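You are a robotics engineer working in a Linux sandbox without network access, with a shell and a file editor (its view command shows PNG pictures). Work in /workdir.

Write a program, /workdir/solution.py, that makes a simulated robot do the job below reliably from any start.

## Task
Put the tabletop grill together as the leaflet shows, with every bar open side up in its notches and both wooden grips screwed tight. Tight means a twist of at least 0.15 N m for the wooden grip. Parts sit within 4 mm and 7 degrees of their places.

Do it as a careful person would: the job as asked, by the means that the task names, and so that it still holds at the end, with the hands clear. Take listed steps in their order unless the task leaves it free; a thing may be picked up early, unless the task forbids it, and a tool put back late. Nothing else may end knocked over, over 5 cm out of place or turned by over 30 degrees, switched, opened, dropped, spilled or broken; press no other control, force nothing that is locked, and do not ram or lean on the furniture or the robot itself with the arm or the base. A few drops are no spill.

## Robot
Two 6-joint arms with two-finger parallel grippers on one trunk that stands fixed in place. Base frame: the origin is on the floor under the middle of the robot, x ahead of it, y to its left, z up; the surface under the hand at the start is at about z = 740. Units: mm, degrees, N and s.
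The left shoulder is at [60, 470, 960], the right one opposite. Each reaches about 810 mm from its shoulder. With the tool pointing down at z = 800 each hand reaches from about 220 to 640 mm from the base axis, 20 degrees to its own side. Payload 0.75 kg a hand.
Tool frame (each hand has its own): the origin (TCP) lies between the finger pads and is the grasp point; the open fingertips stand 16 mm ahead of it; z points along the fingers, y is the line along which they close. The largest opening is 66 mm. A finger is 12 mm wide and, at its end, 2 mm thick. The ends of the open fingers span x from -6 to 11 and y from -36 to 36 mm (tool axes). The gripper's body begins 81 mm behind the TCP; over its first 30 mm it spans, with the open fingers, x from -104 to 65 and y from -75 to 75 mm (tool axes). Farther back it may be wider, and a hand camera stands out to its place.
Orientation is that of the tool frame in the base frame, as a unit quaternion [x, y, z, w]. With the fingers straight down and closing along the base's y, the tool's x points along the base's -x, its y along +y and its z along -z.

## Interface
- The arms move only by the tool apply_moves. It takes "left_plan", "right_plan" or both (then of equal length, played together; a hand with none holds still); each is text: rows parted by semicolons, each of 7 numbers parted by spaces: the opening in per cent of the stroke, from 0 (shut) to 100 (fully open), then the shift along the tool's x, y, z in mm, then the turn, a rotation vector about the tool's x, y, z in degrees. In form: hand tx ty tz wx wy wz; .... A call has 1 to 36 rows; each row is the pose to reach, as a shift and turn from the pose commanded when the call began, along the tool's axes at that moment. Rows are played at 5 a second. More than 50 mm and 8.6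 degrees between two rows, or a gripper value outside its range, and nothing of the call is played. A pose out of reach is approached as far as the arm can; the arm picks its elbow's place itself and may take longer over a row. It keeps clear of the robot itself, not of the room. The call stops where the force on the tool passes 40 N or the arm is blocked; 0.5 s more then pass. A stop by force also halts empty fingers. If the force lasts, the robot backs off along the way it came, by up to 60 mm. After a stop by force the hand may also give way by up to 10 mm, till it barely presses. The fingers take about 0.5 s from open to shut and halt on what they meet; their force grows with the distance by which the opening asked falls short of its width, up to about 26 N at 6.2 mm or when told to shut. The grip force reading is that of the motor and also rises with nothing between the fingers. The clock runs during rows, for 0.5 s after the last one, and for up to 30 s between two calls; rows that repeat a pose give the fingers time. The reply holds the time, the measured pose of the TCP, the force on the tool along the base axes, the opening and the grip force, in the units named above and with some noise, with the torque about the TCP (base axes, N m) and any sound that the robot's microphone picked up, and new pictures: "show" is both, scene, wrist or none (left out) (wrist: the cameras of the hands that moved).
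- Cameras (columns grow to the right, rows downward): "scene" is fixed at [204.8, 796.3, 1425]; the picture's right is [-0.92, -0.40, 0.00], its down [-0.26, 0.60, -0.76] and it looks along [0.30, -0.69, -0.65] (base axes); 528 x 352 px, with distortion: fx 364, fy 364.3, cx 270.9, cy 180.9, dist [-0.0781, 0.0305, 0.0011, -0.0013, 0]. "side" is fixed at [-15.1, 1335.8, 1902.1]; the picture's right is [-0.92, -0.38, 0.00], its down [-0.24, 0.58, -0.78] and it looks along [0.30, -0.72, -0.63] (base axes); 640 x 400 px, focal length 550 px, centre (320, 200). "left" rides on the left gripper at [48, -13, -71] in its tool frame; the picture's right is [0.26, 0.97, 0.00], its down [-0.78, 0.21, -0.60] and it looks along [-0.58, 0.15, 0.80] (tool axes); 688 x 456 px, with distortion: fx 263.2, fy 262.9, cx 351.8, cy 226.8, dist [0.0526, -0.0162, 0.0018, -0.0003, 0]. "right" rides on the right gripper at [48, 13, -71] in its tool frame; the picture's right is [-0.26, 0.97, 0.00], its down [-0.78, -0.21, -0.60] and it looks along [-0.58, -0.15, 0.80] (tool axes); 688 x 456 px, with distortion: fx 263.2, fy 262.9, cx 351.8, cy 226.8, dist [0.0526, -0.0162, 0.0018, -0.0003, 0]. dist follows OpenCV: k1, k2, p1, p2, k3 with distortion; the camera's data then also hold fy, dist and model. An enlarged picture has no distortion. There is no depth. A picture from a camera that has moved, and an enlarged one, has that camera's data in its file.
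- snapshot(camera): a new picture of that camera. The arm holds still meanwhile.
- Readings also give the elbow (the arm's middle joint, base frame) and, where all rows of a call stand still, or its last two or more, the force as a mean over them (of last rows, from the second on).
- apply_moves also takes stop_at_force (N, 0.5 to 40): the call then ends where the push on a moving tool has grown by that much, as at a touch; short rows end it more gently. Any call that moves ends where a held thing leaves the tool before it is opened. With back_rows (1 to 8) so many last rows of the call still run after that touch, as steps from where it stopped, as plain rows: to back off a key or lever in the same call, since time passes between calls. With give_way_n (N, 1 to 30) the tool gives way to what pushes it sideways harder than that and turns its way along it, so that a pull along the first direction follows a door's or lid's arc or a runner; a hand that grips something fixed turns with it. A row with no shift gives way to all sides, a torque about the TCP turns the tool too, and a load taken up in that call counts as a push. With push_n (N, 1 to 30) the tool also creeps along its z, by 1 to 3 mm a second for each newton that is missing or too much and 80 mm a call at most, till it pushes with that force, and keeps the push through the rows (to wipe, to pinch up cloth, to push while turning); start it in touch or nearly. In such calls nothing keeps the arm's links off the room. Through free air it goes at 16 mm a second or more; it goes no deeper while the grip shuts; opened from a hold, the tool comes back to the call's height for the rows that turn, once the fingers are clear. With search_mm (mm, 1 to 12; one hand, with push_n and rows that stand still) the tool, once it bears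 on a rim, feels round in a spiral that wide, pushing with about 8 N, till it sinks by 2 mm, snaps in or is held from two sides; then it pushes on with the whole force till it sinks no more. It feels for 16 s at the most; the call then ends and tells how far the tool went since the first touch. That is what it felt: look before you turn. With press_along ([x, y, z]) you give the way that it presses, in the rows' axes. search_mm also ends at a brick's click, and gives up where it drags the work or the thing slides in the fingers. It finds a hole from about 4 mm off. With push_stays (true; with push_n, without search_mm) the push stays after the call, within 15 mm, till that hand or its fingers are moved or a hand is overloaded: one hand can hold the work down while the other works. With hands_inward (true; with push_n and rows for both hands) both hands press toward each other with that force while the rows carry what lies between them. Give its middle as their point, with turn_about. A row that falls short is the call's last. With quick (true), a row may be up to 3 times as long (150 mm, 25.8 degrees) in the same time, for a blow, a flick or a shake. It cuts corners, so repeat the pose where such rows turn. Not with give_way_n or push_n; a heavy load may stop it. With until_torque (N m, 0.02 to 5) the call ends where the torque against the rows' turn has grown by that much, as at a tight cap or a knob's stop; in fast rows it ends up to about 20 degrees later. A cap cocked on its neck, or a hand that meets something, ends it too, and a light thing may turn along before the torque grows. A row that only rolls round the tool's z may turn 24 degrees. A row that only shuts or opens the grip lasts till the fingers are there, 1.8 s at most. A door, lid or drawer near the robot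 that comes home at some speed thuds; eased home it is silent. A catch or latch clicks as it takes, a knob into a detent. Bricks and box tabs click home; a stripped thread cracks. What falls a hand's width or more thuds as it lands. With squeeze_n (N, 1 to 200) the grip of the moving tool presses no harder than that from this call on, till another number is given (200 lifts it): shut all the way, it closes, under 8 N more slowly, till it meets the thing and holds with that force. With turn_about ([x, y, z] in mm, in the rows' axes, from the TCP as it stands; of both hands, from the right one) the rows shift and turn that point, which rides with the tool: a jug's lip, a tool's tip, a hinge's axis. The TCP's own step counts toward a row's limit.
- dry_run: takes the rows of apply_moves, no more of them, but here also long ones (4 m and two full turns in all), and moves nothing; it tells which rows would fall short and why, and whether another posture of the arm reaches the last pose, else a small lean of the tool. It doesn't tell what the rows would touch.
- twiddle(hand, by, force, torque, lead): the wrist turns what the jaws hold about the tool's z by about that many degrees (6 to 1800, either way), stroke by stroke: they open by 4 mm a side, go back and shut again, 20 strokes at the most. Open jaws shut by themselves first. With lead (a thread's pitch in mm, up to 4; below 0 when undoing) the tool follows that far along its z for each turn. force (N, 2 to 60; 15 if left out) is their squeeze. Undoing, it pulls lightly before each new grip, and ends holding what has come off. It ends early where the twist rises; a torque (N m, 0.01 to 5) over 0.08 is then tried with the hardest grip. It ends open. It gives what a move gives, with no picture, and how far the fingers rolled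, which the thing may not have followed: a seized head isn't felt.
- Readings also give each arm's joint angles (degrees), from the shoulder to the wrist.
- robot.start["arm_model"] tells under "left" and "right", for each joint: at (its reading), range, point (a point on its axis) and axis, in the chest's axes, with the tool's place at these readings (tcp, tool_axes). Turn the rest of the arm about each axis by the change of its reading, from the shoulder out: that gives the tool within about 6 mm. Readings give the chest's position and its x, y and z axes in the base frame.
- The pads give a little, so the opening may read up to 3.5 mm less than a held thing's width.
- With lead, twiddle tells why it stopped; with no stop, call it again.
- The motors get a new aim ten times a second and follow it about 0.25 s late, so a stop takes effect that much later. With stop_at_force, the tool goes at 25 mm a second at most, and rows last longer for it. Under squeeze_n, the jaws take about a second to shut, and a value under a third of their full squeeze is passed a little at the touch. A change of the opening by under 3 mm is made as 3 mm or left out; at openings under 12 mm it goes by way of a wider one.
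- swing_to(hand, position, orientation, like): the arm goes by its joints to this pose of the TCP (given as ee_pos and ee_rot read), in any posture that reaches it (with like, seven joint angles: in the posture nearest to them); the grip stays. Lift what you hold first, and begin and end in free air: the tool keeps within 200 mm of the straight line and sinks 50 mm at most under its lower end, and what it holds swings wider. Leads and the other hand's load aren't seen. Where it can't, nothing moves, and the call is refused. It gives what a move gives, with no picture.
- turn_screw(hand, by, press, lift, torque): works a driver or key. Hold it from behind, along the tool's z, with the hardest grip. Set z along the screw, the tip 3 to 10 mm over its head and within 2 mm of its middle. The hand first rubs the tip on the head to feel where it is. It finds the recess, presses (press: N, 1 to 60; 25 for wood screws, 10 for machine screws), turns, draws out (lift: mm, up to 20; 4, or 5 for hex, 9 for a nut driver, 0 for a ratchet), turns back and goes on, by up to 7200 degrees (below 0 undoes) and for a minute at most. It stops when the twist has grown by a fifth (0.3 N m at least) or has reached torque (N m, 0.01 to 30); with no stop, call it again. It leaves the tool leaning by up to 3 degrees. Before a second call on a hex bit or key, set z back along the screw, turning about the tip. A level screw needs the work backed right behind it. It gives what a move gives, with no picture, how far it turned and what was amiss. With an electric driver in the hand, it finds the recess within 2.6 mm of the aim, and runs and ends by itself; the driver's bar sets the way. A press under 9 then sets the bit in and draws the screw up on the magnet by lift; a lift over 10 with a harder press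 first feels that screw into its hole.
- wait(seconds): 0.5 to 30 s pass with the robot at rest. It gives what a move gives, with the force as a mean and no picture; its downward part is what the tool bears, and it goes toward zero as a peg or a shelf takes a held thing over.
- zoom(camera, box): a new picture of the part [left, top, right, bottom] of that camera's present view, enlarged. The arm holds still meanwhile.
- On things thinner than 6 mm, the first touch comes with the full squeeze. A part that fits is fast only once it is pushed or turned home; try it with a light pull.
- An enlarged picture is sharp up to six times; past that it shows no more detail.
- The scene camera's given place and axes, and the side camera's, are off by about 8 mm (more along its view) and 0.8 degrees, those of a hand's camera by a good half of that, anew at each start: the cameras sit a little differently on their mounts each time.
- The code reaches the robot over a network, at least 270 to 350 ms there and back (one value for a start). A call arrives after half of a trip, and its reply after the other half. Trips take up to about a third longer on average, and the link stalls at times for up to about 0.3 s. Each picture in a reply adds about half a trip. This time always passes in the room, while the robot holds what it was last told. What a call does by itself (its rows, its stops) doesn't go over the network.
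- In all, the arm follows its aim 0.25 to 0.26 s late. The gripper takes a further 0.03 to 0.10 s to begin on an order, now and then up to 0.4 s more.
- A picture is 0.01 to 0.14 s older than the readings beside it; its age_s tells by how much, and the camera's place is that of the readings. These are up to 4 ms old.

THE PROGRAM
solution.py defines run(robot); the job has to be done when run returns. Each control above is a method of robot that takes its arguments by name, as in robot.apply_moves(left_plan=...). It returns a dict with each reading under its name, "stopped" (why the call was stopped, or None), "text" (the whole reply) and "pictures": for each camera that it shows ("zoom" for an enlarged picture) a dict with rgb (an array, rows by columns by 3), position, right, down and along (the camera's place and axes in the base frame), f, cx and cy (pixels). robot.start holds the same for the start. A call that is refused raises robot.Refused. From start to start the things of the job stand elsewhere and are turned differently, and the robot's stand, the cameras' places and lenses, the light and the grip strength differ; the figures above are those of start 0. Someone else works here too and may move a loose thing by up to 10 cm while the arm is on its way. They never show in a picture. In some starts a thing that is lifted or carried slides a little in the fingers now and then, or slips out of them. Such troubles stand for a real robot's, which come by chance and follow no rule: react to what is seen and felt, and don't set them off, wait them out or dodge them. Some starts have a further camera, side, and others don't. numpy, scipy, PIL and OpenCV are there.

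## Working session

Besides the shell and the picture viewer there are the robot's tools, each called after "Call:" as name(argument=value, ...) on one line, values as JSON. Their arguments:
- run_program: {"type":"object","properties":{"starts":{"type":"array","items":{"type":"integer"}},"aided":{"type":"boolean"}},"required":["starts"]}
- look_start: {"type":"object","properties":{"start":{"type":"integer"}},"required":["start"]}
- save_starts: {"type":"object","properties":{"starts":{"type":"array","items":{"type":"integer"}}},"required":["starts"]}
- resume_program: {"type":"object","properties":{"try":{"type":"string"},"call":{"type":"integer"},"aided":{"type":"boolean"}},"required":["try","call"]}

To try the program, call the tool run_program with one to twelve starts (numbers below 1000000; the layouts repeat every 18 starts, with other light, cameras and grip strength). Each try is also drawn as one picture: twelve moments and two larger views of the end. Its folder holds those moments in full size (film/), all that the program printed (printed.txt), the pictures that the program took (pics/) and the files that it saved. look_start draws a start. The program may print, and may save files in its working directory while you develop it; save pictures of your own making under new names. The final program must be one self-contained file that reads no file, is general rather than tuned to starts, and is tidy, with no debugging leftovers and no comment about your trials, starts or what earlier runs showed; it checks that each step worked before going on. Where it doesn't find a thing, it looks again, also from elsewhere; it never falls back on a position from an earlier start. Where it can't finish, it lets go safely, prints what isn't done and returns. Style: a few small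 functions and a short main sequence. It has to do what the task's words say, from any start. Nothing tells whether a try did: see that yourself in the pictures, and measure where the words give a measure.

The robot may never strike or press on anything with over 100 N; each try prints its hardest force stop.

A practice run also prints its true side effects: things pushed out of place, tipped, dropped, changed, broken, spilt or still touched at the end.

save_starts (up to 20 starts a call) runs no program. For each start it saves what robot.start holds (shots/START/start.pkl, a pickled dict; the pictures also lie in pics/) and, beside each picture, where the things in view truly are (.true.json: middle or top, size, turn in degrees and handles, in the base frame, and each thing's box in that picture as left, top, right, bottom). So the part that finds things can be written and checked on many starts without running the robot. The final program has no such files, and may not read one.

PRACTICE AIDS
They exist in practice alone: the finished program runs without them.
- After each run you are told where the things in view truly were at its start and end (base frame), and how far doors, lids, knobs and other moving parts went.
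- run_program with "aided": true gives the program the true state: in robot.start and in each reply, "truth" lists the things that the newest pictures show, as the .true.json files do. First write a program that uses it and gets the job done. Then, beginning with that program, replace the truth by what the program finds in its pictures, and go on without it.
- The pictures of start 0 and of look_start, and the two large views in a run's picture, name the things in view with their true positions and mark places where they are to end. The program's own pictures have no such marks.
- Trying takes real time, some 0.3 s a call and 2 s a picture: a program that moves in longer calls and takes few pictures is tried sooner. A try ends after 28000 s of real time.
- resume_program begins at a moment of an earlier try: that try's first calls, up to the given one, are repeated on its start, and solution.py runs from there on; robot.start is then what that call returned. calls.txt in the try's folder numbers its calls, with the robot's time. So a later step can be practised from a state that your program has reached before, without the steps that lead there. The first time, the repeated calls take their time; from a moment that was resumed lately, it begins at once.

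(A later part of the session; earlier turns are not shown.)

```bash
cd /workdir; cat src/a_geom.py src/b_shapes.py
```

```text
"""Puts the tabletop grill together with two arms, guided by the hand cameras.

Every thing is a union of convex solids. Its edges are matched in the pictures, and one Kalman filter
keeps the places of the things together with the errors of the arms. Units: mm, degrees, N.
"""
import collections
import functools
import itertools

import cv2
import numpy as np
from numpy.linalg import inv, norm, solve
from scipy.spatial import ConvexHull
from scipy.spatial.transform import Rotation

TABLE = 740.0
DEG = np.pi / 180
RANDOM = np.random.default_rng(0)

Fit = collections.namedtuple("Fit", "pose quality count information pull")


# ---------------------------------------------------------------- frames and arm kinematics

def shift(x=0.0, y=0.0, z=0.0):
    p = np.stack(np.broadcast_arrays(x, y, z), -1)
    T = np.tile(np.eye(4), p.shape[:-1] + (1, 1))
    T[..., :3, 3] = p
    return T


def turn(axis, degrees):
    a = np.radians(degrees)
    i, j = {"x": (1, 2), "y": (2, 0), "z": (0, 1)}[axis]
    T = np.tile(np.eye(4), np.shape(a) + (1, 1))
    T[..., i, i] = T[..., j, j] = np.cos(a)
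    T[..., j, i], T[..., i, j] = np.sin(a), -np.sin(a)
    return T


def frame(step):
    """The frame for a rotation vector followed by a shift (six numbers)."""
    step = np.asarray(step, float)
    T = shift(*step.T[3:])
    T[..., :3, :3] = Rotation.from_rotvec(step[..., :3] * DEG).as_matrix()
    return T


def step_of(T):
    return np.concatenate([Rotation.from_matrix(T[..., :3, :3]).as_rotvec() / DEG, T[..., :3, 3]], -1)


def adjoint(T):
    """Carries a small step from the axes of T into the axes that T is given in."""
    R = T[:3, :3]
    return np.block([[R, np.zeros((3, 3))], [np.cross(T[:3, 3], R.T).T * DEG, R]])


def carry(T, points):
    return points @ np.swapaxes(T[..., :3, :3], -1, -2) + T[..., None, :3, 3]


def unit(v):
    return v / (norm(v, axis=-1, keepdims=True) + 1e-12)


def heading(T):
    return np.degrees(np.arctan2(T[..., 1, 0], T[..., 0, 0]))


def grid(*axes):
    return [a.ravel() for a in np.meshgrid(*axes, indexing="ij")]


UPPER_ARM, FOREARM, HAND = np.array([59.55, 0, 300]), 300.0, 199.74
JOINT_LOW = np.array([-100, -95, 31, -168, 12, -170])
JOINT_HIGH = np.array([100, 68, 165, 168, 122, 170])


def shoulder(side):
    """side is 1 for the right arm and -1 for the left one."""
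    return np.array([60, -470 * side, 960.0])


def links(side, q):
    """The frames after each of the six joints; the last one is the tool."""
    q = np.moveaxis(q, -1, 0)
    steps = [shift(*shoulder(side)) @ turn("z", side * q[0]), turn("y", q[1]), shift(*UPPER_ARM) @ turn("y", q[2]),
             shift(z=FOREARM) @ turn("z", side * q[3]), turn("y", q[4]), shift(z=HAND) @ turn("z", side * q[5])]
    return list(itertools.accumulate(steps, np.matmul))


def forward(side, q):
    return links(side, q)[-1]


def jacobian(side, q):
    """Columns: the step in base axes that one degree of each joint makes."""
    axes = zip(links(side, q), (2, 1, 1, 2, 1, 2))
    return np.column_stack([adjoint(T)[:, k] * (side if k == 2 else 1) for T, k in axes])


def inverse(side, T):
    """Joint angles for tool poses; the elbow is straight where they are out of reach."""
    x, y, z = np.moveaxis(T[..., :3, 3] - HAND * T[..., :3, 2] - shoulder(side), -1, 0)
    upper, crook = norm(UPPER_ARM), np.degrees(np.arctan2(UPPER_ARM[0], UPPER_ARM[2]))
    bend = np.arccos(np.clip((x * x + y * y + z * z - upper ** 2 - FOREARM ** 2) / (2 * upper * FOREARM), -1, 1))
    waist = np.degrees(np.arctan2(y, x))
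    lean = np.degrees(np.arctan2(np.hypot(x, y), z) - np.arctan2(FOREARM * np.sin(bend), upper + FOREARM * np.cos(bend)))
    W = turn("y", -lean - bend / DEG) @ turn("z", -waist) @ T
    wrist = np.degrees([side * np.arctan2(W[..., 1, 2], W[..., 0, 2]), np.arccos(np.clip(W[..., 2, 2], -1, 1)),
                        side * np.arctan2(W[..., 2, 1], -W[..., 2, 0])])
    return np.stack([side * waist, lean - crook, bend / DEG + crook, *wrist], -1)


def joint_room(q):
    """Degrees left to the nearest joint limit; negative beyond it."""
    return np.minimum(q - JOINT_LOW, JOINT_HIGH - q).min(-1)


def camera_mount(side):
    quaternion = (0.19172, 0.24915, -0.75234, -0.5789) if side > 0 else (0.24915, 0.19172, -0.5789, -0.75234)
    return frame([*Rotation.from_quat(quaternion).as_rotvec() / DEG, 48.2, 12.6 * side, -70.8])


# ---------------------------------------------------------------- shapes

def block(xs, ys, zs):
    return np.column_stack(grid(xs, ys, zs)).astype(float)


def prism(outline, ends, axis):
    return np.concatenate([np.insert(np.array(outline, float), axis, end, 1) for end in ends])


def circle(x, y, z, radius, count=24):
    a = np.linspace(0, 2 * np.pi, count + 1)
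    return np.column_stack([x + radius * np.cos(a), y + radius * np.sin(a), np.full(count + 1, z)])


def lathe(x, y, profile, count=24):
    return np.concatenate([circle(x, y, z, radius, count)[1:] for radius, z in profile])


def mirrored(solids, axis):
    return solids + [s * np.where(np.arange(3) == axis, -1, 1) for s in solids]


def facets(corners):
    """The planes of a convex solid, and its edges as rows of two ends and two normals."""
    hull = ConvexHull(corners)
    normals, edges = hull.equations[:, :3], []
    for i, k in np.ndindex(hull.neighbors.shape):
        j = hull.neighbors[i, k]
        if i < j and normals[i] @ normals[j] < 0.9999:
            edges.append([*corners[np.delete(hull.simplices[i], k)], normals[i], normals[j]])
    return np.unique(hull.equations.round(5) + 0.0, axis=0), edges


class Shape:
    """A union of convex solids, with sample points on its edges and on the lines drawn on it."""

    def __init__(self, solids, lines=(), spacing=4.0):
        self.solids, self.lines = solids, list(lines)
        planes, edges = zip(*map(facets, solids))
        self.planes, self.firsts = np.concatenate(planes), np.cumsum([0] + [len(p) for p in planes[:-1]])
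        self.corners = np.concatenate(solids)
        self.low, self.high = self.corners.min(0), self.corners.max(0)
        self.middle, self.radius = (self.low + self.high) / 2, norm(self.high - self.low) / 2
        drawn = [[a, b, np.zeros(3), np.zeros(3)] for line in lines for a, b in zip(line, line[1:])]
        edges = np.array(sum(edges, drawn))
        counts = np.maximum(1, np.round(norm(edges[:, 1] - edges[:, 0], axis=1) / spacing)).astype(int)
        a, b, n1, n2 = np.repeat(edges, counts, 0).transpose(1, 0, 2)
        points = a + (b - a) * np.concatenate([(np.arange(n) + 0.5) / n for n in counts])[:, None]
        along, smooth = unit(b - a), (n1 * n2).sum(1) > 0.8
        buried = np.mean([self.distance(points + 0.3 * (np.cos(t) * n1 + np.sin(t) * np.cross(along, n1))) < 0
                          for t in (np.arange(16) + 0.5) * np.pi / 8], 0)
        keep = (buried < np.where(smooth, 0.55, 0.43)) | ~n1.any(1)
        self.points, self.along, self.n1, self.n2, self.smooth = (v[keep] for v in (points, along, n1, n2, smooth))

    def heights(self, points):
        return points @ self.planes[:, :3].T + self.planes[:, 3]

    def distance(self, points):
        """About how far points lie outside the shape; negative inside."""
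        return np.maximum.reduceat(self.heights(points), self.firsts, -1).min(-1)

    def hides(self, points, eye, grow=-0.12):
        height = self.heights(points)
        rise = self.heights(eye) - height
        rise[abs(rise) < 1e-9] = 1e-9
        t = (grow - height) / rise
        enter = np.maximum.reduceat(np.where(rise < 0, t, 0), self.firsts, 1)
        leave = np.minimum.reduceat(np.where(rise > 0, t, 1), self.firsts, 1)
        return (np.maximum(enter, 0) < np.minimum(leave, 1)).any(1)

    def seen_from(self, eye):
        """Indices of the edge points that show; a rounded surface has an edge only on its outline."""
        ray = eye - self.points
        shown = np.flatnonzero(~self.smooth | ((ray * self.n1).sum(1) * (ray * self.n2).sum(1) < 0))
        return shown[~self.hides(self.points[shown], eye)]


def tray(x, y, floor, top, wall):
    return ([block((-x, x), (-y, y), floor)] + mirrored([block((-x, x), (y - wall, y), (floor[1], top))], 1)
            + mirrored([block((x - wall, x), (wall - y, y - wall), (floor[1], top))], 0))


def firebox_shape():
    """Origin: the middle of the board's underside. The ring is toward -y."""
    end = tray(122, 72, (46, 50), 95, 3)[:3] + mirrored([block((-40, 40), (39, 42), (50, 57))], 1)
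    half = [block((119, 122), (-69, 69), (50, 80)), block((86.5, 89.5), (-20, 20), (50, 57)),
            prism([(-47.4, 80), (47.4, 80), (47.4, 92), (44.4, 95), (-44.4, 95), (-47.4, 92)], (119, 122), 0),
            block((90, 109.3), (-102.8, -72), (75.3, 78.3)), block((90, 109.3), (-102.8, -100), (78.3, 85)),
            block((90, 109.3), (-75, -72), (78.3, 85)), block((106.5, 109.3), (-100, -75), (78.3, 85))]
    half += mirrored([prism([(52.6, 80), (69, 80), (69, 95), (55.6, 95), (52.6, 92)], (119, 122), 0),
                      block((105, 119), (55, 69), (17, 46))], 1)
    box = [s + (0, 17.5, 0) for s in end + mirrored(half, 0)]
    board = [block((-190, 190), (-102.5, 102.5), (0, 17)), lathe(0, -78.5, [(20.8, 17), (20.8, 26)])]
    studs = mirrored([lathe(168, 0, [(3, 17), (3, 29.5)], 12)], 0)
    return Shape(box + board + studs, [circle(0, -78.5, 26, 17.7)])


def bearer_shape():
    teeth = [prism([(x, 28), (x + 30, 28), (x + 21, 37), (x + 9, 37)], (-2, 2), 1) for x in range(-90, 90, 30)]
    ends = mirrored([prism([(90, 28), (130, 28), (130, 37), (99, 37)], (-2, 2), 1)], 0)
    return Shape([block((-117.5, 117.5), (-2, 2), (0, 8.3)), block((-130, 130), (-2, 2), (8.3, 28))] + teeth + ends)


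def bar_shape():
    flank, wall = [(0, 0), (8, 8), (6.7, 8.5), (0, 1.8)], [(8, 8), (8, 17.5), (6.7, 17.5), (6.7, 8.5)]
    return Shape(mirrored([prism(flank, (-88, 88), 0), prism(wall, (-88, 88), 0)], 1), spacing=3)


def board_shape():
    holders = [block((68, 92), (y + 2.9 * s, y + 8.6 * s), (8, 19.5)) for y in (56, 94) for s in (1, -1)]
    return Shape([block((-160, 160), (-112.5, 112.5), (0, 8))] + mirrored(holders, 0))


def rack_shape():
    return Shape([block((-105, 105), (-112.5, 112.5), (0, 8))] + mirrored([block((55, 65), (-106, 106), (8, 14))], 0))


def gripper_solids(width):
    sections = [(16, -1, 9, 0, 2), (-36, -21, 19, 5, 25), (-50, -27, 32, 7, 30), (-81, -27, 24, 7, 30)]
    finger = np.concatenate([block((x0, x1), (width / 2 + y0, width / 2 + y1), [z]) for z, x0, x1, y0, y1 in sections])
    return mirrored([finger], 1) + [
        block((-27, 24), (-75, 75), (-111, -81)), block((-32, 32), (-35, 35), (-215, -111)),
        prism([(-104, -95), (-62, -113), (-72, -136), (-114, -118)], (-23, 23), 1),
        prism([(40, -76), (60, -62), (72, -80), (52, -94)], (-27, 27), 1)]


def finger_shape():
    """The clear edges of the open fingers, which show how the hand camera sits on its mount."""
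    ends = [((7.3, 33.2, 15.8), (0.7, 33, 15.7)), ((-1.5, 33.2, 13.6), (-25.7, 40.1, -47.7)),
            ((1, 35.5, -4.7), (-15.8, 40.2, -50.1)), ((3, 35.7, -5.7), (9.1, 39.3, -39.1)),
            ((9.2, 35.6, 14.3), (17.2, 54.8, -28.4))]
    return Shape(gripper_solids(66)[3:4], mirrored([np.linspace(a, b, 2) for a, b in ends], 1), 1.5)


FIREBOX, BEARER, BAR, BOARD, RACK = firebox_shape(), bearer_shape(), bar_shape(), board_shape(), rack_shape()
PAN = Shape(tray(85, 37.5, (0, 2), 19.5, 2) + [block((-18.5, 18.5), (-2.8, 2.8), (2, 37.5))], spacing=3)
GUTTER = Shape(tray(105, 11, (0, 1.6), 16.5, 1.6), spacing=3)
CUP = Shape([lathe(0, 0, [(14.5, 0), (16.3, 0.8), (17, 2.5), (17, 34)])], [circle(0, 0, 34, 14.3)], 2)
GRIP = Shape([lathe(0, 0, [(11, 0), (11, 12)]),
              lathe(0, 0, [(11, 12), (13, 13.8), (13.8, 16.5), (13.8, 45), (13.1, 47.5), (11.3, 49.3), (8.8, 50)])], spacing=2)
```

```bash
cd /workdir; cat src/c_vision.py src/d_world.py
```

```text
# ---------------------------------------------------------------- pictures

class Picture:
    """A hand camera's picture without distortion. Poses given to it are in the camera's axes."""

    def __init__(self, data):
        rgb, size = data["rgb"], data["rgb"].shape[1::-1]
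        lens = np.array([[data["f"], 0, data["cx"]], [0, data.get("fy", data["f"]), data["cy"]], [0, 0, 1]])
        if "dist" in data:
            straight = cv2.getOptimalNewCameraMatrix(lens, np.array(data["dist"]), size, 0)[0]
            rgb, lens = cv2.undistort(rgb, lens, np.array(data["dist"]), None, straight), straight
        self.rgb, self.size, self.focal, self.centre = rgb, np.array(size), lens.diagonal()[:2], lens[:2, 2]
        self.log = cv2.GaussianBlur(np.log(rgb.astype(np.float32) + 20), (0, 0), 0.8)
        self.fields = {}

    def project(self, points):
        return self.focal * points[..., :2] / np.maximum(points[..., 2:], 1) + self.centre

    def shows(self, points, border=4):
        pixels = self.project(points)
        return (points[..., 2] > 20) & (pixels > border).all(-1) & (pixels < self.size - 1 - border).all(-1)

    def at(self, image, pixels, border=cv2.BORDER_CONSTANT):
        """Reads an image at a table of pixels."""
        parts = np.array_split(pixels.astype(np.float32), 1 + len(pixels) // 30000)
        return np.concatenate([cv2.remap(image, part, None, cv2.INTER_LINEAR, borderMode=border) for part in parts])

    def normals(self, points, along):
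        tangent = unit(self.project(points + 0.1 * along) - self.project(points))
        return tangent[..., ::-1] * (-1, 1)

    def field(self, blur):
        """How clearly an edge runs through each pixel, as a vector at twice the angle of its normal."""
        if not self.fields:
            gx, gy = (cv2.Sobel(self.log, cv2.CV_32F, *order) / 4 for order in ((1, 0), (0, 1)))
            doubled = np.dstack([(gx * gx - gy * gy).sum(2), (2 * gx * gy).sum(2)])
            self.fields[0] = unit(doubled) * np.clip((np.sqrt(norm(doubled, axis=2, keepdims=True)) - 0.03) / 0.2, 0, 1)
        if blur not in self.fields:
            self.fields[blur] = cv2.GaussianBlur(self.fields[0], (0, 0), blur)
        return self.fields[blur]

    def rate(self, pixels, normals, blur):
        """For each row of pixels, how well the picture's edges agree with the given normals."""
        doubled = np.stack([normals[..., 0] ** 2 - normals[..., 1] ** 2, 2 * normals.prod(-1)], -1)
        return (self.at(self.field(blur), pixels) * doubled.astype(np.float32)).sum(-1).mean(-1)

    def nearest_edges(self, pixels, normals, reach):
        """How far along its normal each pixel's nearest edge lies, and how clear it is (0 to 1)."""
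        steps = np.arange(-reach - 2, reach + 3)
        across = pixels[:, None] + normals[:, None] * steps[:, None]
        profile = np.mean([self.at(self.log, across + t * normals[:, None, ::-1] * (1, -1), cv2.BORDER_REPLICATE)
                           for t in (-3, -1.5, 0, 1.5, 3)], 0)
        slope = norm(profile[:, 2:] - profile[:, :-2], axis=2)
        peaks = (slope[:, 1:-1] >= slope[:, :-2]) & (slope[:, 1:-1] > slope[:, 2:])
        best = (np.minimum(slope[:, 1:-1], 0.3) * peaks * np.exp(-2 * (steps[2:-2] / reach) ** 2)).argmax(1)
        rows = np.arange(len(best))
        a, b, c = (slope[rows, best + k] for k in range(3))
        offset = steps[2:-2][best] + np.clip(0.5 * (a - c) / (a - 2 * b + c - 1e-9), -0.5, 0.5)
        return offset, np.clip((b - 0.025) / 0.1, 0, 1) * peaks[rows, best]

    def slopes(self, pose, points):
        """How the pixels of a shape's points move with a small step of the shape."""
        moved = carry(pose @ frame(1e-3 * np.eye(6)), points)
        return np.moveaxis(self.project(moved) - self.project(carry(pose, points)), 0, -1) * 1e3


def visible(picture, shape, pose, screens):
    """The edge points of a shape that the picture shows; screens are (shape, pose, margin) that may hide them."""
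    shown = shape.seen_from(inv(pose)[:3, 3])
    shown = shown[picture.shows(carry(pose, shape.points[shown]))]
    for screen, place, margin in screens:
        points, eye = carry(inv(place) @ pose, shape.points[shown]), inv(place)[:3, 3]
        near = np.flatnonzero(norm(np.cross(unit(points - eye), screen.middle - eye), axis=1) < screen.radius + margin)
        if len(near):
            shown = np.delete(shown, near[screen.hides(points[near], eye, margin)])
    return shown


def sweep(picture, shape, shown, pose, doubt):
    """Tries many poses drawn with the covariance doubt, then ever closer round the best ones."""
    shown = shown[::1 + len(shown) // 160]
    points, root = carry(pose, shape.points[shown]), np.linalg.cholesky(doubt)
    pixels, normals = picture.project(points), picture.normals(points, shape.along[shown] @ pose[:3, :3].T)
    moves = (picture.slopes(pose, shape.points[shown]) @ root).astype(np.float32)
    spread = np.sqrt((moves ** 2).sum((1, 2)).mean())
    draws, scale = np.zeros((1, 6)), 1.3
    while scale * spread > 0.5:
        blur = np.clip(np.round(scale * spread / 3) / 2, 0.5, 4)
        children = np.repeat(draws, (int(min(3000, 300 * spread)) if len(draws) == 1 else 750) // len(draws), 0)
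        draws = np.concatenate([draws, children + scale * RANDOM.normal(size=children.shape)])
        shifted = pixels + (draws.astype(np.float32) @ moves.reshape(-1, 6).T).reshape(len(draws), -1, 2)
        score = picture.rate(shifted, normals, blur)
        score -= 0.006 * abs(score.max()) * (draws ** 2).sum(1)
        draws, scale = draws[np.argsort(-score)[:25]], scale * 0.45
    return pose @ frame(root @ draws[0]), norm(moves @ draws[0], axis=1).mean()


def align(picture, shape, pose, doubt, screens=()):
    """Fits a shape's edges near a pose; None where too little of it shows."""
    start, prior, moved = pose, inv(doubt), np.inf
    for share in (1, 0.15, 0):
        if moved > 2:
            shown = visible(picture, shape, pose, screens)
        if len(shown) < 12:
            return None
        if share and moved > 8:
            pose, moved = sweep(picture, shape, shown, pose, share * doubt)
    for reach in (4, 3, 3):
        points = carry(pose, shape.points[shown])
        normals = picture.normals(points, shape.along[shown] @ pose[:3, :3].T)
        offset, clarity = picture.nearest_edges(picture.project(points), normals, reach)
        J = np.einsum("ni,nij->nj", normals, picture.slopes(pose, shape.points[shown]))
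        scale = picture.focal[0] / points[:, 2]
        trust, step = clarity * np.minimum(1, 0.6 * scale) / (6 + scale ** 2), np.zeros(6)
        for _ in range(3):
            weight = trust / (1 + ((offset - J @ step) / (0.4 * reach)) ** 2) ** 2
            information, pull = J.T @ (J * weight[:, None]), J.T @ (weight * offset)
            step = solve(information + prior, pull - prior @ step_of(inv(start) @ pose))
        pose = pose @ frame(step)
    met = clarity * (abs(offset - J @ step) < 1 + 0.15 * scale)
    return Fit(pose, met.mean(), len(shown), information, pull - information @ step)


# ---------------------------------------------------------------- what is known of arms and things

FINGERS = finger_shape()
LYING = (0.3, 0.3, 1.0, 1.5, 1.5, 0.5)
FLAT = (0.02, 0.02, 0.5, 1.5, 1.5, 0.05)


@functools.lru_cache(None)
def gripper_shape(width):
    return Shape(gripper_solids(width), spacing=50)


def variance(spread):
    return np.diag(np.square(np.array(spread, float)))


class Arm:
    """An arm's readings and errors: offsets of its six joints, of its base and of its camera."""

    def __init__(self, name, start):
        self.name, self.side = name, 1 if name == "right" else -1
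        self.errors, self.slot, self.mount = np.zeros(18), None, camera_mount(self.side)
        self.aim, self.opening, self.held = None, 66.0, None
        self.read(start)
        self.bias = (self.given_tool(start["pictures"][name]) - forward(self.side, self.q))[:3, 3]

    def read(self, reply):
        """The joint readings are coarse, so the finer reading of the tool's place sharpens them."""
        q = np.delete(reply[self.name + "_joint angles"], 2)
        tcp = forward(self.side, q)[:3, 3]
        J = (adjoint(shift(*-tcp)) @ jacobian(self.side, q))[3:]
        self.q = q + np.linalg.pinv(J) @ (reply[self.name + "_ee_pos"] - tcp)
        self.width = reply[self.name + "_grip_width"]

    def given_tool(self, data):
        axes = Rotation.from_matrix(np.column_stack([data["right"], data["down"], data["along"]]))
        return frame([*axes.as_rotvec() / DEG, *data["position"]]) @ inv(self.mount)

    def base(self):
        return shift(*shoulder(self.side)) @ frame(self.errors[6:12]) @ shift(*-shoulder(self.side))

    def tool(self, q=None):
        """Where the tool truly is at these joint readings."""
        return self.base() @ forward(self.side, (self.q if q is None else q) + self.errors[:6])

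    def joints(self, tool):
        """The joint readings at which the tool truly is at this pose."""
        return inverse(self.side, inv(self.base()) @ tool) - self.errors[:6]

    def lens(self):
        return self.mount @ frame(self.errors[12:])

    def tool_slopes(self, q):
        return np.hstack([jacobian(self.side, q + self.errors[:6]), adjoint(shift(*shoulder(self.side))), np.zeros((6, 6))])

    def first_doubt(self):
        """The hand may be turned by some degrees against its reading, but is shifted by some millimetres only."""
        doubt = variance([1.2, 0.8, 0.8, 2.5, 2, 2.5, 0.15, 0.15, 0.05, 2, 2, 1.2, 0.5, 0.5, 0.5, 4, 4, 8])
        middle = shift(400, -100 * self.side, 800)
        G = (adjoint(inv(middle)) @ self.tool_slopes(inverse(self.side, middle @ turn("y", 180))))[3:]
        return inv(inv(doubt) + G.T @ G / 5 ** 2)


class Thing:
    """pose is in the base frame, in the tool's axes while an arm holds the thing, and None while it is lost."""

    def __init__(self, kind):
        self.kind, self.shape = kind, kind.shape
        self.pose, self.holder, self.slot = None, None, None

    def where(self):
        return self.holder.tool() @ self.pose if self.holder else self.pose


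View = collections.namedtuple("View", "picture arm q width")


def camera_of(view):
    return view.arm.tool(view.q) @ view.arm.lens()


class World:
    """A Kalman filter over the errors of both arms and the poses of all things."""

    def __init__(self, arms, things):
        self.arms, self.things = arms, things
        ends = np.cumsum([18] * len(arms) + [6] * len(things))
        for member, first, end in zip(arms + things, [0, *ends], ends):
            member.slot = slice(first, end)
        self.doubt = np.eye(ends[-1])
        for arm in arms:
            self.doubt[arm.slot, arm.slot] = arm.first_doubt()

    def known(self, *but):
        return [thing for thing in self.things if thing.pose is not None and thing not in but]

    def put(self, thing, pose, spread):
        """Starts anew on a thing's pose; spread is along the base's axes, or the tool's for a held thing."""
        thing.pose = pose
        self.doubt[thing.slot] = self.doubt[:, thing.slot] = 0
        self.loosen(thing, spread)

    def loosen(self, thing, spread):
        self.doubt[thing.slot, thing.slot] += self.own_axes(thing, spread)

    def own_axes(self, thing, spread):
        middle = carry(thing.pose, thing.shape.middle[None])[0]
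        A = adjoint(inv(thing.pose) @ shift(*middle))
        return A @ variance(spread) @ A.T

    def relative(self, view, thing):
        """A thing's pose in a view, and how it depends on all unknowns."""
        camera, G = camera_of(view), np.zeros((6, len(self.doubt)))
        place = view.arm.tool(view.q) @ thing.pose if thing.holder is view.arm else thing.where()
        A = adjoint(inv(place))
        G[:, thing.slot] = np.eye(6)
        G[:, view.arm.slot][:, 12:] = -A @ adjoint(camera)
        if thing.holder is not view.arm:
            G[:, view.arm.slot] -= A @ view.arm.tool_slopes(view.q)
            if thing.holder:
                G[:, thing.holder.slot] += A @ thing.holder.tool_slopes(thing.holder.q)
        return inv(camera) @ place, G

    def screens(self, view, thing):
        """Whatever may stand between the camera and a thing."""
        back = inv(camera_of(view))
        hands = [(gripper_shape(round(view.width)), inv(view.arm.lens()), 1.0)]
        hands += [(gripper_shape(round(arm.width)), back @ arm.tool(), 3.0) for arm in self.arms if arm is not view.arm]
        return hands + [(other.shape, back @ other.where(), -0.3) for other in self.known(thing)]

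    def fit(self, view, thing, spread):
        pose, G = self.relative(view, thing)
        doubt = G @ self.doubt @ G.T + self.own_axes(thing, spread)
        return align(view.picture, thing.shape, pose, doubt, self.screens(view, thing))

    def learn(self, view, thing, fit, spread=None):
        """Takes a fit in. One that contradicts what was known shows that the thing has moved by up to spread."""
        H, noise, total = fit.information, self.own_axes(thing, (0.05, 0.05, 0.05, 0.2, 0.2, 0.2)), 0
        pose, G = self.relative(view, thing)
        gap = step_of(inv(pose) @ fit.pose)
        if spread and gap @ solve(np.eye(6) + H @ (G @ self.doubt @ G.T + noise), H @ gap) > 20:
            self.loosen(thing, spread)
        for _ in range(3):
            gain = self.doubt @ G.T @ inv(np.eye(6) + H @ (G @ self.doubt @ G.T + noise))
            change = gain @ (fit.pull + H @ (gap + (G * total).sum(1))) - total
            total = total + change
            for arm in self.arms:
                arm.errors += change[arm.slot]
            for other in self.known():
                other.pose = other.pose @ frame(change[other.slot])
            shrink = gain @ H @ G @ self.doubt
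            pose, G = self.relative(view, thing)
            gap = step_of(inv(pose) @ fit.pose)
        self.doubt -= (shrink + shrink.T) / 2

    def learn_mount(self, arm, pictures):
        """The fingers alone stay sharp in the mean of an arm's pictures."""
        picture = Picture(dict(pictures[0], rgb=np.mean([p["rgb"] for p in pictures], 0).astype(np.uint8)))
        mount = slice(arm.slot.start + 12, arm.slot.stop)
        A = adjoint(arm.mount)
        fit = max((align(picture, FINGERS, inv(arm.mount @ shift(z=z)), A @ self.doubt[mount, mount] @ A.T)
                   for z in (-8, 0, 8)), key=lambda fit: fit.quality)
        arm.errors[12:] = step_of(inv(fit.pose @ arm.mount))
        self.doubt[mount, mount] = variance((0.25, 0.25, 0.25, 0.35, 0.35, 0.4))
        return fit.quality > 0.65
```

```bash
cd /workdir; cat dev/common.py; cat dev/close_run.py; cat dev/mont.py; ls runs/012_start9 runs/012_start9/pics | head -80
```

```text
import pickle,glob,json,sys,time,os
def load_src(names): exec(compile(''.join(open(glob.glob(f'/workdir/src/{n}_*.py')[0]).read() for n in names),'src','exec'),globals())
def survey(s):
    f=glob.glob(f'/workdir/runs/*_start{s}/survey.pkl')[0]; L=pickle.load(open(f,'rb'))
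    for e in L: e[1]['rgb']=cv2.imdecode(e[1]['rgb'],1)
    return L
def truths(s):
    seen={}
    for f in glob.glob(f'/workdir/shots/{s%18}/pics/*.true.json'):
        for t in json.load(open(f))['things']: seen[(t['name'],tuple(t['centre']))]=t
    return [seen[k] for k in sorted(seen)]
def campose(p):
    T=shift(*p['position']); T[:3,:3]=Rotation.from_matrix(np.column_stack([p['right'],p['down'],p['along']])).as_matrix(); return T
def overlay(pic,items,gain=1.5,text=''):
    im=np.ascontiguousarray((255*(pic.rgb/255.)**(1/gain)).astype(np.uint8))
    for k,(sh,M,scr) in enumerate(items):
        for u in pic.project(carry(M,sh.points[visible(pic,sh,M,scr)])): cv2.circle(im,tuple(np.round(u*16).astype(int)),12,[(0,255,0),(0,255,255),(255,0,255)][k%3],-1,cv2.LINE_AA,4)
    cv2.putText(im,text,(4,im.shape[0]-8),0,.6,(255,255,0),2)
    return im
def montage(ims,cols=2,sc=1,path='/workdir/pics/m.png'):
    ims=[cv2.resize(i,None,fx=sc,fy=sc,interpolation=cv2.INTER_AREA if sc<1 else cv2.INTER_CUBIC) for i in ims]
    H=max(i.shape[0] for i in ims);W=max(i.shape[1] for i in ims); m=np.zeros((H*((len(ims)+cols-1)//cols),W*cols,3),np.uint8)
    for k,i in enumerate(ims): m[k//cols*H:,k%cols*W:][:i.shape[0],:i.shape[1]]=i
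    cv2.imwrite(path,m[...,::-1])
STARTS=[0,1,2,3,4,5,6,7,8,9,10,13,14,15,16,17]
import pickle
def views(side, target, dist, el0, el1, n=6000):
    az,el,spin=RANDOM.uniform(-180,180,n),RANDOM.uniform(el0,el1,n),RANDOM.uniform(-180,180,n)
    cam=shift(*target)@turn('z',az)@turn('y',90-el)@shift(z=dist)@turn('x',180)@turn('z',spin)@turn('x',-RANDOM.uniform(26,30,n))
    T=cam@inv(camera_mount(side)); q=inverse(side,T)
    P=carry(T,np.concatenate(gripper_solids(66)))
    ok=(joint_room(q)>2)&(P[...,2].min(1)>815)&(P[...,0].min(1)>120)&(P[...,1]*side<-230).all(1)&(abs(q[:,3])<110)
    return q[ok],az[ok]
def run(robot):
    log=[]
    def swing(h,side,q):
        T=forward(side,q)
        return robot.swing_to(hand=h,position=T[:3,3].tolist(),orientation=Rotation.from_matrix(T[:3,:3]).as_quat().tolist(),like=np.insert(q,2,0).tolist())
    home=np.array([10,-20,100,0,90,0.]); x=robot.start['truth']; f=[t for t in x if 'firebox' in t['name']][0]['centre'][:2]
    T={(415,-10):[('left',-1,(499,453,746))],(465,-10):[('left',-1,(555,444,752)),('right',1,(576,-475,756))],(616,85):[('left',-1,(500,546,755))],(422,34):[('right',1,(511,-527,754))]}[tuple(f)]
    for h,side in(('left',-1),('right',1)): swing(h,side,home)
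    for h,side,t in T:
        for a,d,e0,e1 in((180,220,70,89),(90,260,30,42),(-90,260,30,42),(180,260,30,42),(0,260,35,50),(135,260,28,40)):
            q,az=views(side,t,d,e0,e1)
            if not len(q): continue
            q0=q[(abs((az-a+180)%360-180)+.1*abs(q[:,3])).argmin()]
            try: swing(h,side,home); r=swing(h,side,q0)
            except robot.Refused as e: print(e); continue
            p=robot.snapshot(camera=h)['pictures'][h]; z=robot.zoom(camera=h,box=[194,0,494,199])['pictures']['zoom']; log+=[(h,p,None),(h,z,None)]
        swing(h,side,home)
    for e in log: e[1]['rgb']=cv2.imencode('.png',e[1]['rgb'])[1]
    pickle.dump(log,open('close.pkl','wb'))
import sys
from PIL import Image
a=sys.argv[1:]; cols=int(a[0]); sc=float(a[1]); rot=False
if a[2]=='r': rot=True; a=a[1:]
ims=[Image.open(f).convert('RGB') for f in a[2:]]
W=int(max(i.size[0] for i in ims)*sc); H=int(max(i.size[1] for i in ims)*sc)
m=Image.new('RGB',(W*cols,H*((len(ims)+cols-1)//cols)))
for k,i in enumerate(ims):
    if rot: i=i.rotate(180)
    m.paste(i.resize((int(i.size[0]*sc),int(i.size[1]*sc)),Image.LANCZOS),((k%cols)*W,(k//cols)*H))
m.save('/workdir/pics/m.png')
runs/012_start9:
calls.txt
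close.pkl
film
film.png
pics
printed.txt
solution.py

runs/012_start9/pics:
000_left.json
000_left.png
000_right.json
000_right.png
000_scene.json
000_scene.png
000_side.json
000_side.png
006_left.json
006_left.png
007_zoom.json
007_zoom.png
011_left.json
011_left.png
012_zoom.json
012_zoom.png
016_left.json
016_left.png
017_zoom.json
017_zoom.png
021_left.json
021_left.png
022_zoom.json
022_zoom.png
026_left.json
026_left.png
027_zoom.json
027_zoom.png
031_left.json
031_left.png
032_zoom.json
032_zoom.png
```

```bash
cd /workdir; cat dev/t15.py dev/t12.py dev/survey_run.py; cat summ.py; cat dev/mk.sh
```

```text
# colours and match quality at the true poses
exec(open('t12.py').read().split("if __name__")[0].replace("'abc'","'abcd'"))
K=collections.namedtuple('K','name shape')
SH={'coal pan':PAN,'grease cup':CUP,'grease gutter':GUTTER,'notched bearer':BEARER,'grill bar':BAR,'wooden grip':GRIP}
def truepose(t):
    sh=SH[t['name']]; R=turn('z',t['yaw']+(90 if sh is BAR else 0))
    if sh is GRIP and t['tilt']: R=R@turn('y',t['tilt'])
    if sh is BAR: return shift(*t['centre'])@R@shift(z=-6.5)
    return shift(*t['centre'])@R@shift(*-sh.middle)
def build(s):
    L=survey(s); st=pickle.load(open(f'../shots/{s}/start.pkl','rb')); arms=[Arm(h,st) for h in('left','right')]
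    for a in arms: a.q=np.array([10,-20,100,0,90,0.])
    M=marks(s); lm=[Thing(K(n,m[0])) for n,m in zip(('firebox','board','rack'),M)]; tr=[t for t in truths(s) if t['name'] in SH]; parts=[Thing(K(t['name'],SH[t['name']])) for t in tr]
    w=World(arms,lm+parts); V=[]
    for t,m in zip(lm,M): w.put(t,m[1],(.02,.02,.7,1,1,.2))
    for a in arms:
        ps=[e[1] for e in L if e[0]==a.name]; w.learn_mount(a,ps); vs=[View(Picture(p),a,inverse(a.side,shift(*-a.bias)@a.given_tool(p)),66) for p in ps]; V+=vs
        for i in(0,4,5,6,7,1,2,3):
            for t in lm:
                f=w.fit(vs[i],t,(.05,.05,.05,.3,.3,.3))
                if f and f.count>100 and f.quality>.58: w.learn(vs[i],t,f)
    lm[1].shape=BOARD; lm[2].shape=RACK
    for p,t in zip(parts,tr): w.put(p,truepose(t),(1,1,1,1,1,1))
    return w,V,lm,parts,tr
if __name__=='__main__':
  Q=collections.defaultdict(list); COL=collections.defaultdict(list); ims=[]
  for s in STARTS:
    w,V,lm,parts,tr=build(s)
    for v in V:
        for p,t in zip(parts+lm,tr+[{'tilt':0}]*3):
            f=w.fit(v,p,(.3,.3,.3,.5,.5,.5)); M=w.relative(v,p)[0]
            if not f or f.count<.6*len(p.shape.seen_from(inv(M)[:3,3])) or norm(M[:3,3])>520: continue
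            n=p.kind.name+(' T' if t['tilt'] else ''); Q[n].append([f.quality,*(carry(inv(M)@f.pose,p.shape.middle[None])[0]-p.shape.middle)])
            X=p.shape.middle+RANDOM.uniform(-.3,.3,(30,3))*(p.shape.high-p.shape.low)
            if p.shape is BOARD: X=np.array([[x,y,8] for x in(-140,-100,0,100) for y in(-105,-15,35)],float)
            c=np.median(v.picture.at(v.picture.log,v.picture.project(carry(M,X))[None])[0],0); COL[n].append([c[0]-c[2],c[0]-c[1],c.mean()])
            if p.shape is BOARD:
                c=np.median(v.picture.at(v.picture.log,v.picture.project(carry(M,np.array([[180,y,0] for y in range(-100,100,10)],float)))[None])[0],0)
                if c.min()>0: COL['table'].append([c[0]-c[2],c[0]-c[1],c.mean()])
            if t['tilt'] and p.shape is GRIP and norm(M[:3,3])<400:
                u=v.picture.project(carry(M,p.shape.middle[None]))[0]; im=overlay(v.picture,[(p.shape,f.pose,())] if len(ims)%2 else [],1.2); ims.append(cv2.getRectSubPix(im,(80,80),tuple(u)))
  for n in sorted(COL):
    if n in Q: q=np.array(Q[n]); print(n,len(q),'q',np.percentile(q[:,0],[2,10,50,90]),'off',np.median(q[:,1:],0),q[:,1:].std(0))
    print('    ',n,*np.percentile(COL[n],[2,50,98],axis=0).T)
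  montage(ims[:32],8,2)
# fits of the landmarks, started from the truth; saves them for the error model
exec(open('common.py').read()); load_src('abc'); np.set_printoptions(precision=2,suppress=True,linewidth=170)
FING=finger_shape(); GR=Shape(gripper_solids(66)[:2])
def put(sh,T): return [carry(T,s) for s in sh.solids]
RACKF=Shape(RACK.solids+sum([put(BAR,shift(0,30*k,14.5)) for k in range(-3,4)],[]),spacing=5)
BOARDF=Shape(BOARD.solids+put(BEARER,shift(0,56,8))+put(BEARER,shift(0,94,8)))
def marks(s):
    tr=truths(s); g=lambda n:[t for t in tr if t['name']==n]
    f=g('grill firebox')[0]; b=max(g('notched bearer'),key=lambda t:t['centre'][1]); bars=[t for t in g('grill bar') if t['centre'][2]==761]
    b0=min(bars,key=lambda t:t['centre'][1]); P=lambda t,a=0:shift(*t['centre'][:2],740)@turn('z',t['yaw']+a)
    return [(FIREBOX,P(f)),(BOARDF,P(b)@shift(0,-94)),(RACKF,P(b0,90)@shift(0,90))]
if __name__=='__main__':
  out={}
  for s in STARTS:
    L=survey(s); st=pickle.load(open(f'../shots/{s}/start.pkl','rb')); M=marks(s); ims=[]; t0=time.time()
    for h,side in(('left',-1),('right',1)):
        ps=[e[1] for e in L if e[0]==h]; C=camera_mount(side); A=adjoint(C)
        bias=(campose(st['pictures'][h])@inv(C))[:3,3]-st[h+'_ee_pos']
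        pic=Picture(dict(ps[0],rgb=np.mean([p['rgb'] for p in ps],0).round().astype(np.uint8)))
        Cm=inv(align(pic,FING,inv(C),A@np.diag(np.array([.5,.5,.5,4,4,7])**2)@A.T).pose); scr=[(GR,inv(Cm),2)]
        pics=[Picture(p) for p in ps]; Q=[inverse(side,shift(*-bias)@campose(p)@inv(C)) for p in ps]
        x=np.zeros(6); P=np.eye(6)*4; fits={}
        for rnd in range(2):
          for i in (0,4,5,6,7,1,2,3):
            pic,q=pics[i],Q[i]
            for k,(sh,T) in enumerate(M):
                cam=forward(side,q+x)@Cm; G=-adjoint(inv(T))@jacobian(side,q+x); R=np.diag(np.array([.4,.4,.6,2,2,2])**2); S=G@P@G.T+R
                f=align(pic,sh,inv(cam)@T,S,scr)
                if f is None or f.count<100 or f.quality<.5: continue
                d=step_of(inv(inv(cam)@T)@f.pose); K=P@G.T@inv(np.eye(6)+f.information@S); x=x+K@(f.pull+f.information@d); P=P-K@f.information@G@P+np.eye(6)*.01
                if rnd: fits[i,k]=f
        out[s,h]=(Q,Cm,[m[1] for m in M],{k:tuple(f) for k,f in fits.items()})
        print(s,h,x,[(i,k,round(f.quality,2)) for (i,k),f in fits.items()].__len__(),[np.round([f.quality for (i,k),f in fits.items() if k==j],2) for j in range(3)])
    print(time.time()-t0)
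  pickle.dump(out,open('fits.pkl','wb'))
import pickle
def views(side, target, dist, n=4000, low=50):
    az,el,spin=RANDOM.uniform(-180,180,n),RANDOM.uniform(low,89,n),RANDOM.uniform(-180,180,n)
    cam=shift(*target)@turn('z',az)@turn('y',90-el)@shift(z=dist)@turn('x',180)@turn('z',spin)@turn('x',-RANDOM.uniform(10,24,n))
    T=cam@inv(camera_mount(side)); q=inverse(side,T)
    P=carry(T,np.concatenate(gripper_solids(66)))
    ok=(joint_room(q)>3)&(P[...,2].min(1)>880)&(P[...,0].min(1)>90)&((P[...,0]-.4*(P[...,2]-740)).max(1)<560)&(abs(q[:,3])<70)
    return q[ok],el[ok]
def run(robot):
    log=[]
    def swing(h,side,q):
        T=forward(side,q)
        return robot.swing_to(hand=h,position=T[:3,3].tolist(),orientation=Rotation.from_matrix(T[:3,:3]).as_quat().tolist(),like=np.insert(q,2,0).tolist())
    home=np.array([10,-20,100,0,90,0.])
    for h,side in(('left',-1),('right',1)): swing(h,side,home)
    for h,side in(('left',-1),('right',1)):
        tg=[((450,0),480,65),((450,0),420,55),((450,0),380,45),((470,-side*100),330,50),((450,-side*380),480,70),((450,-side*380),380,55),((400,-side*300),330,60),((550,-side*400),330,55)]
        q0=home; seen=[]
        for t,d,low in tg:
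            q,el=views(side,[*t,780],d,low=low)
            if not len(q): print('no view',h,t,d); continue
            c=abs(q-q0).max(1)*.1-el*.3+sum(60*np.exp(-(norm(q-s,axis=1)/70)**2) for s in seen)
            q0=q[c.argmin()]; seen.append(q0)
            try: r=swing(h,side,q0)
            except robot.Refused as e: print(e); continue
            p=robot.snapshot(camera=h)['pictures'][h]; log.append((h,p,{k:v for k,v in r.items() if k not in('pictures','arm_model')}))
        swing(h,side,home)
    for e in log: e[1]['rgb']=cv2.imencode('.png',e[1]['rgb'])[1]
    pickle.dump(log,open('survey.pkl','wb'))
import json,glob,pickle,sys
import numpy as np
for s in map(int,sys.argv[1:]):
    seen={}
    for f in glob.glob(f'shots/{s}/pics/*.true.json'):
        for t in json.load(open(f))['things']:
            seen[(t['name'],tuple(t['centre']))]=t
    st=pickle.load(open(f'shots/{s}/start.pkl','rb'))
    o=[]
    bars=[t for t in seen.values() if t['name']=='grill bar']
    for k in sorted(seen):
        t=seen[k]
        if t['name'] in('grill bar','grill bar board','grill parts board'): continue
        o.append(f"{t['name'].split()[-1][:4]}({t['centre'][0]:.0f},{t['centre'][1]:.0f},{t['yaw']:.0f}{'T%d'%t['tilt'] if t['tilt'] else ''})")
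    y=np.median([b['yaw'] for b in bars]); c=np.median([b['centre'] for b in bars],axis=0)
    odd=[(b['centre'],b['yaw'],b['tilt']) for b in bars if abs(b['yaw']-y)>1 or b['tilt']]
    print(s,len(st['pictures']),' '.join(o),'bars',len(bars),c,y,odd)
#!/bin/bash
cd /workdir/dev; cat "$@" > /workdir/solution.py
```

```bash
cd /workdir; python3 dev/mont.py 3 0.9 runs/012_start9/pics/0*_zoom.png
```

```text
(no output)
```

View /workdir/pics/m.png

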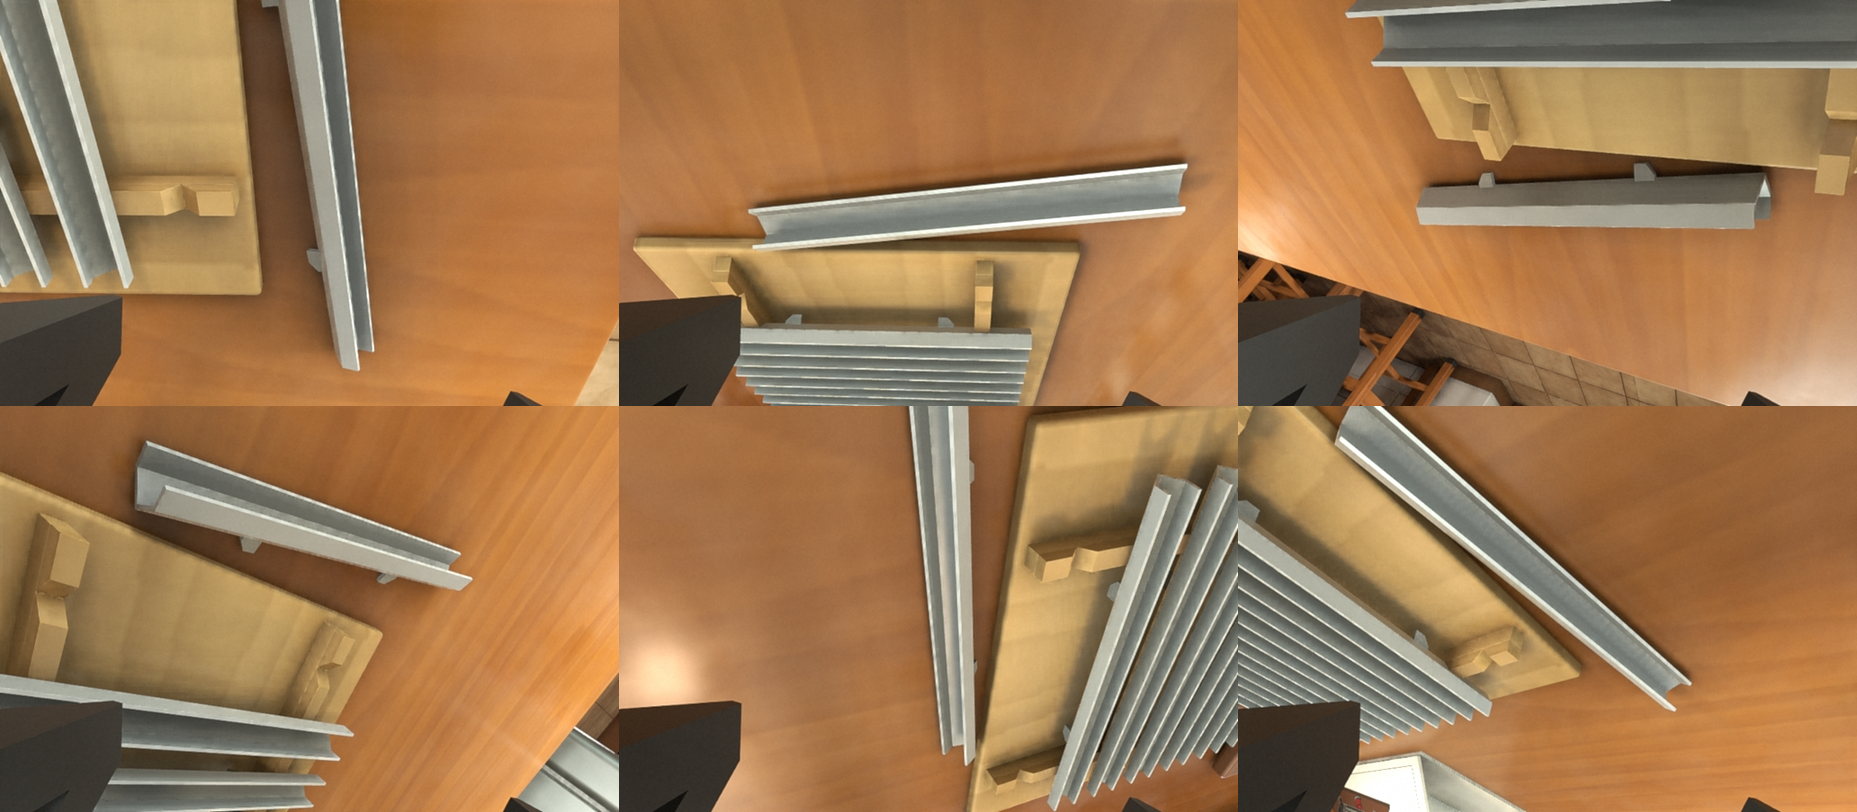

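```bash
cd /workdir; python3 dev/mont.py 4 0.7 runs/012_start15/pics/0*_zoom.png runs/012_start16/pics/0*_zoom.png
```

```text
(no output)
```

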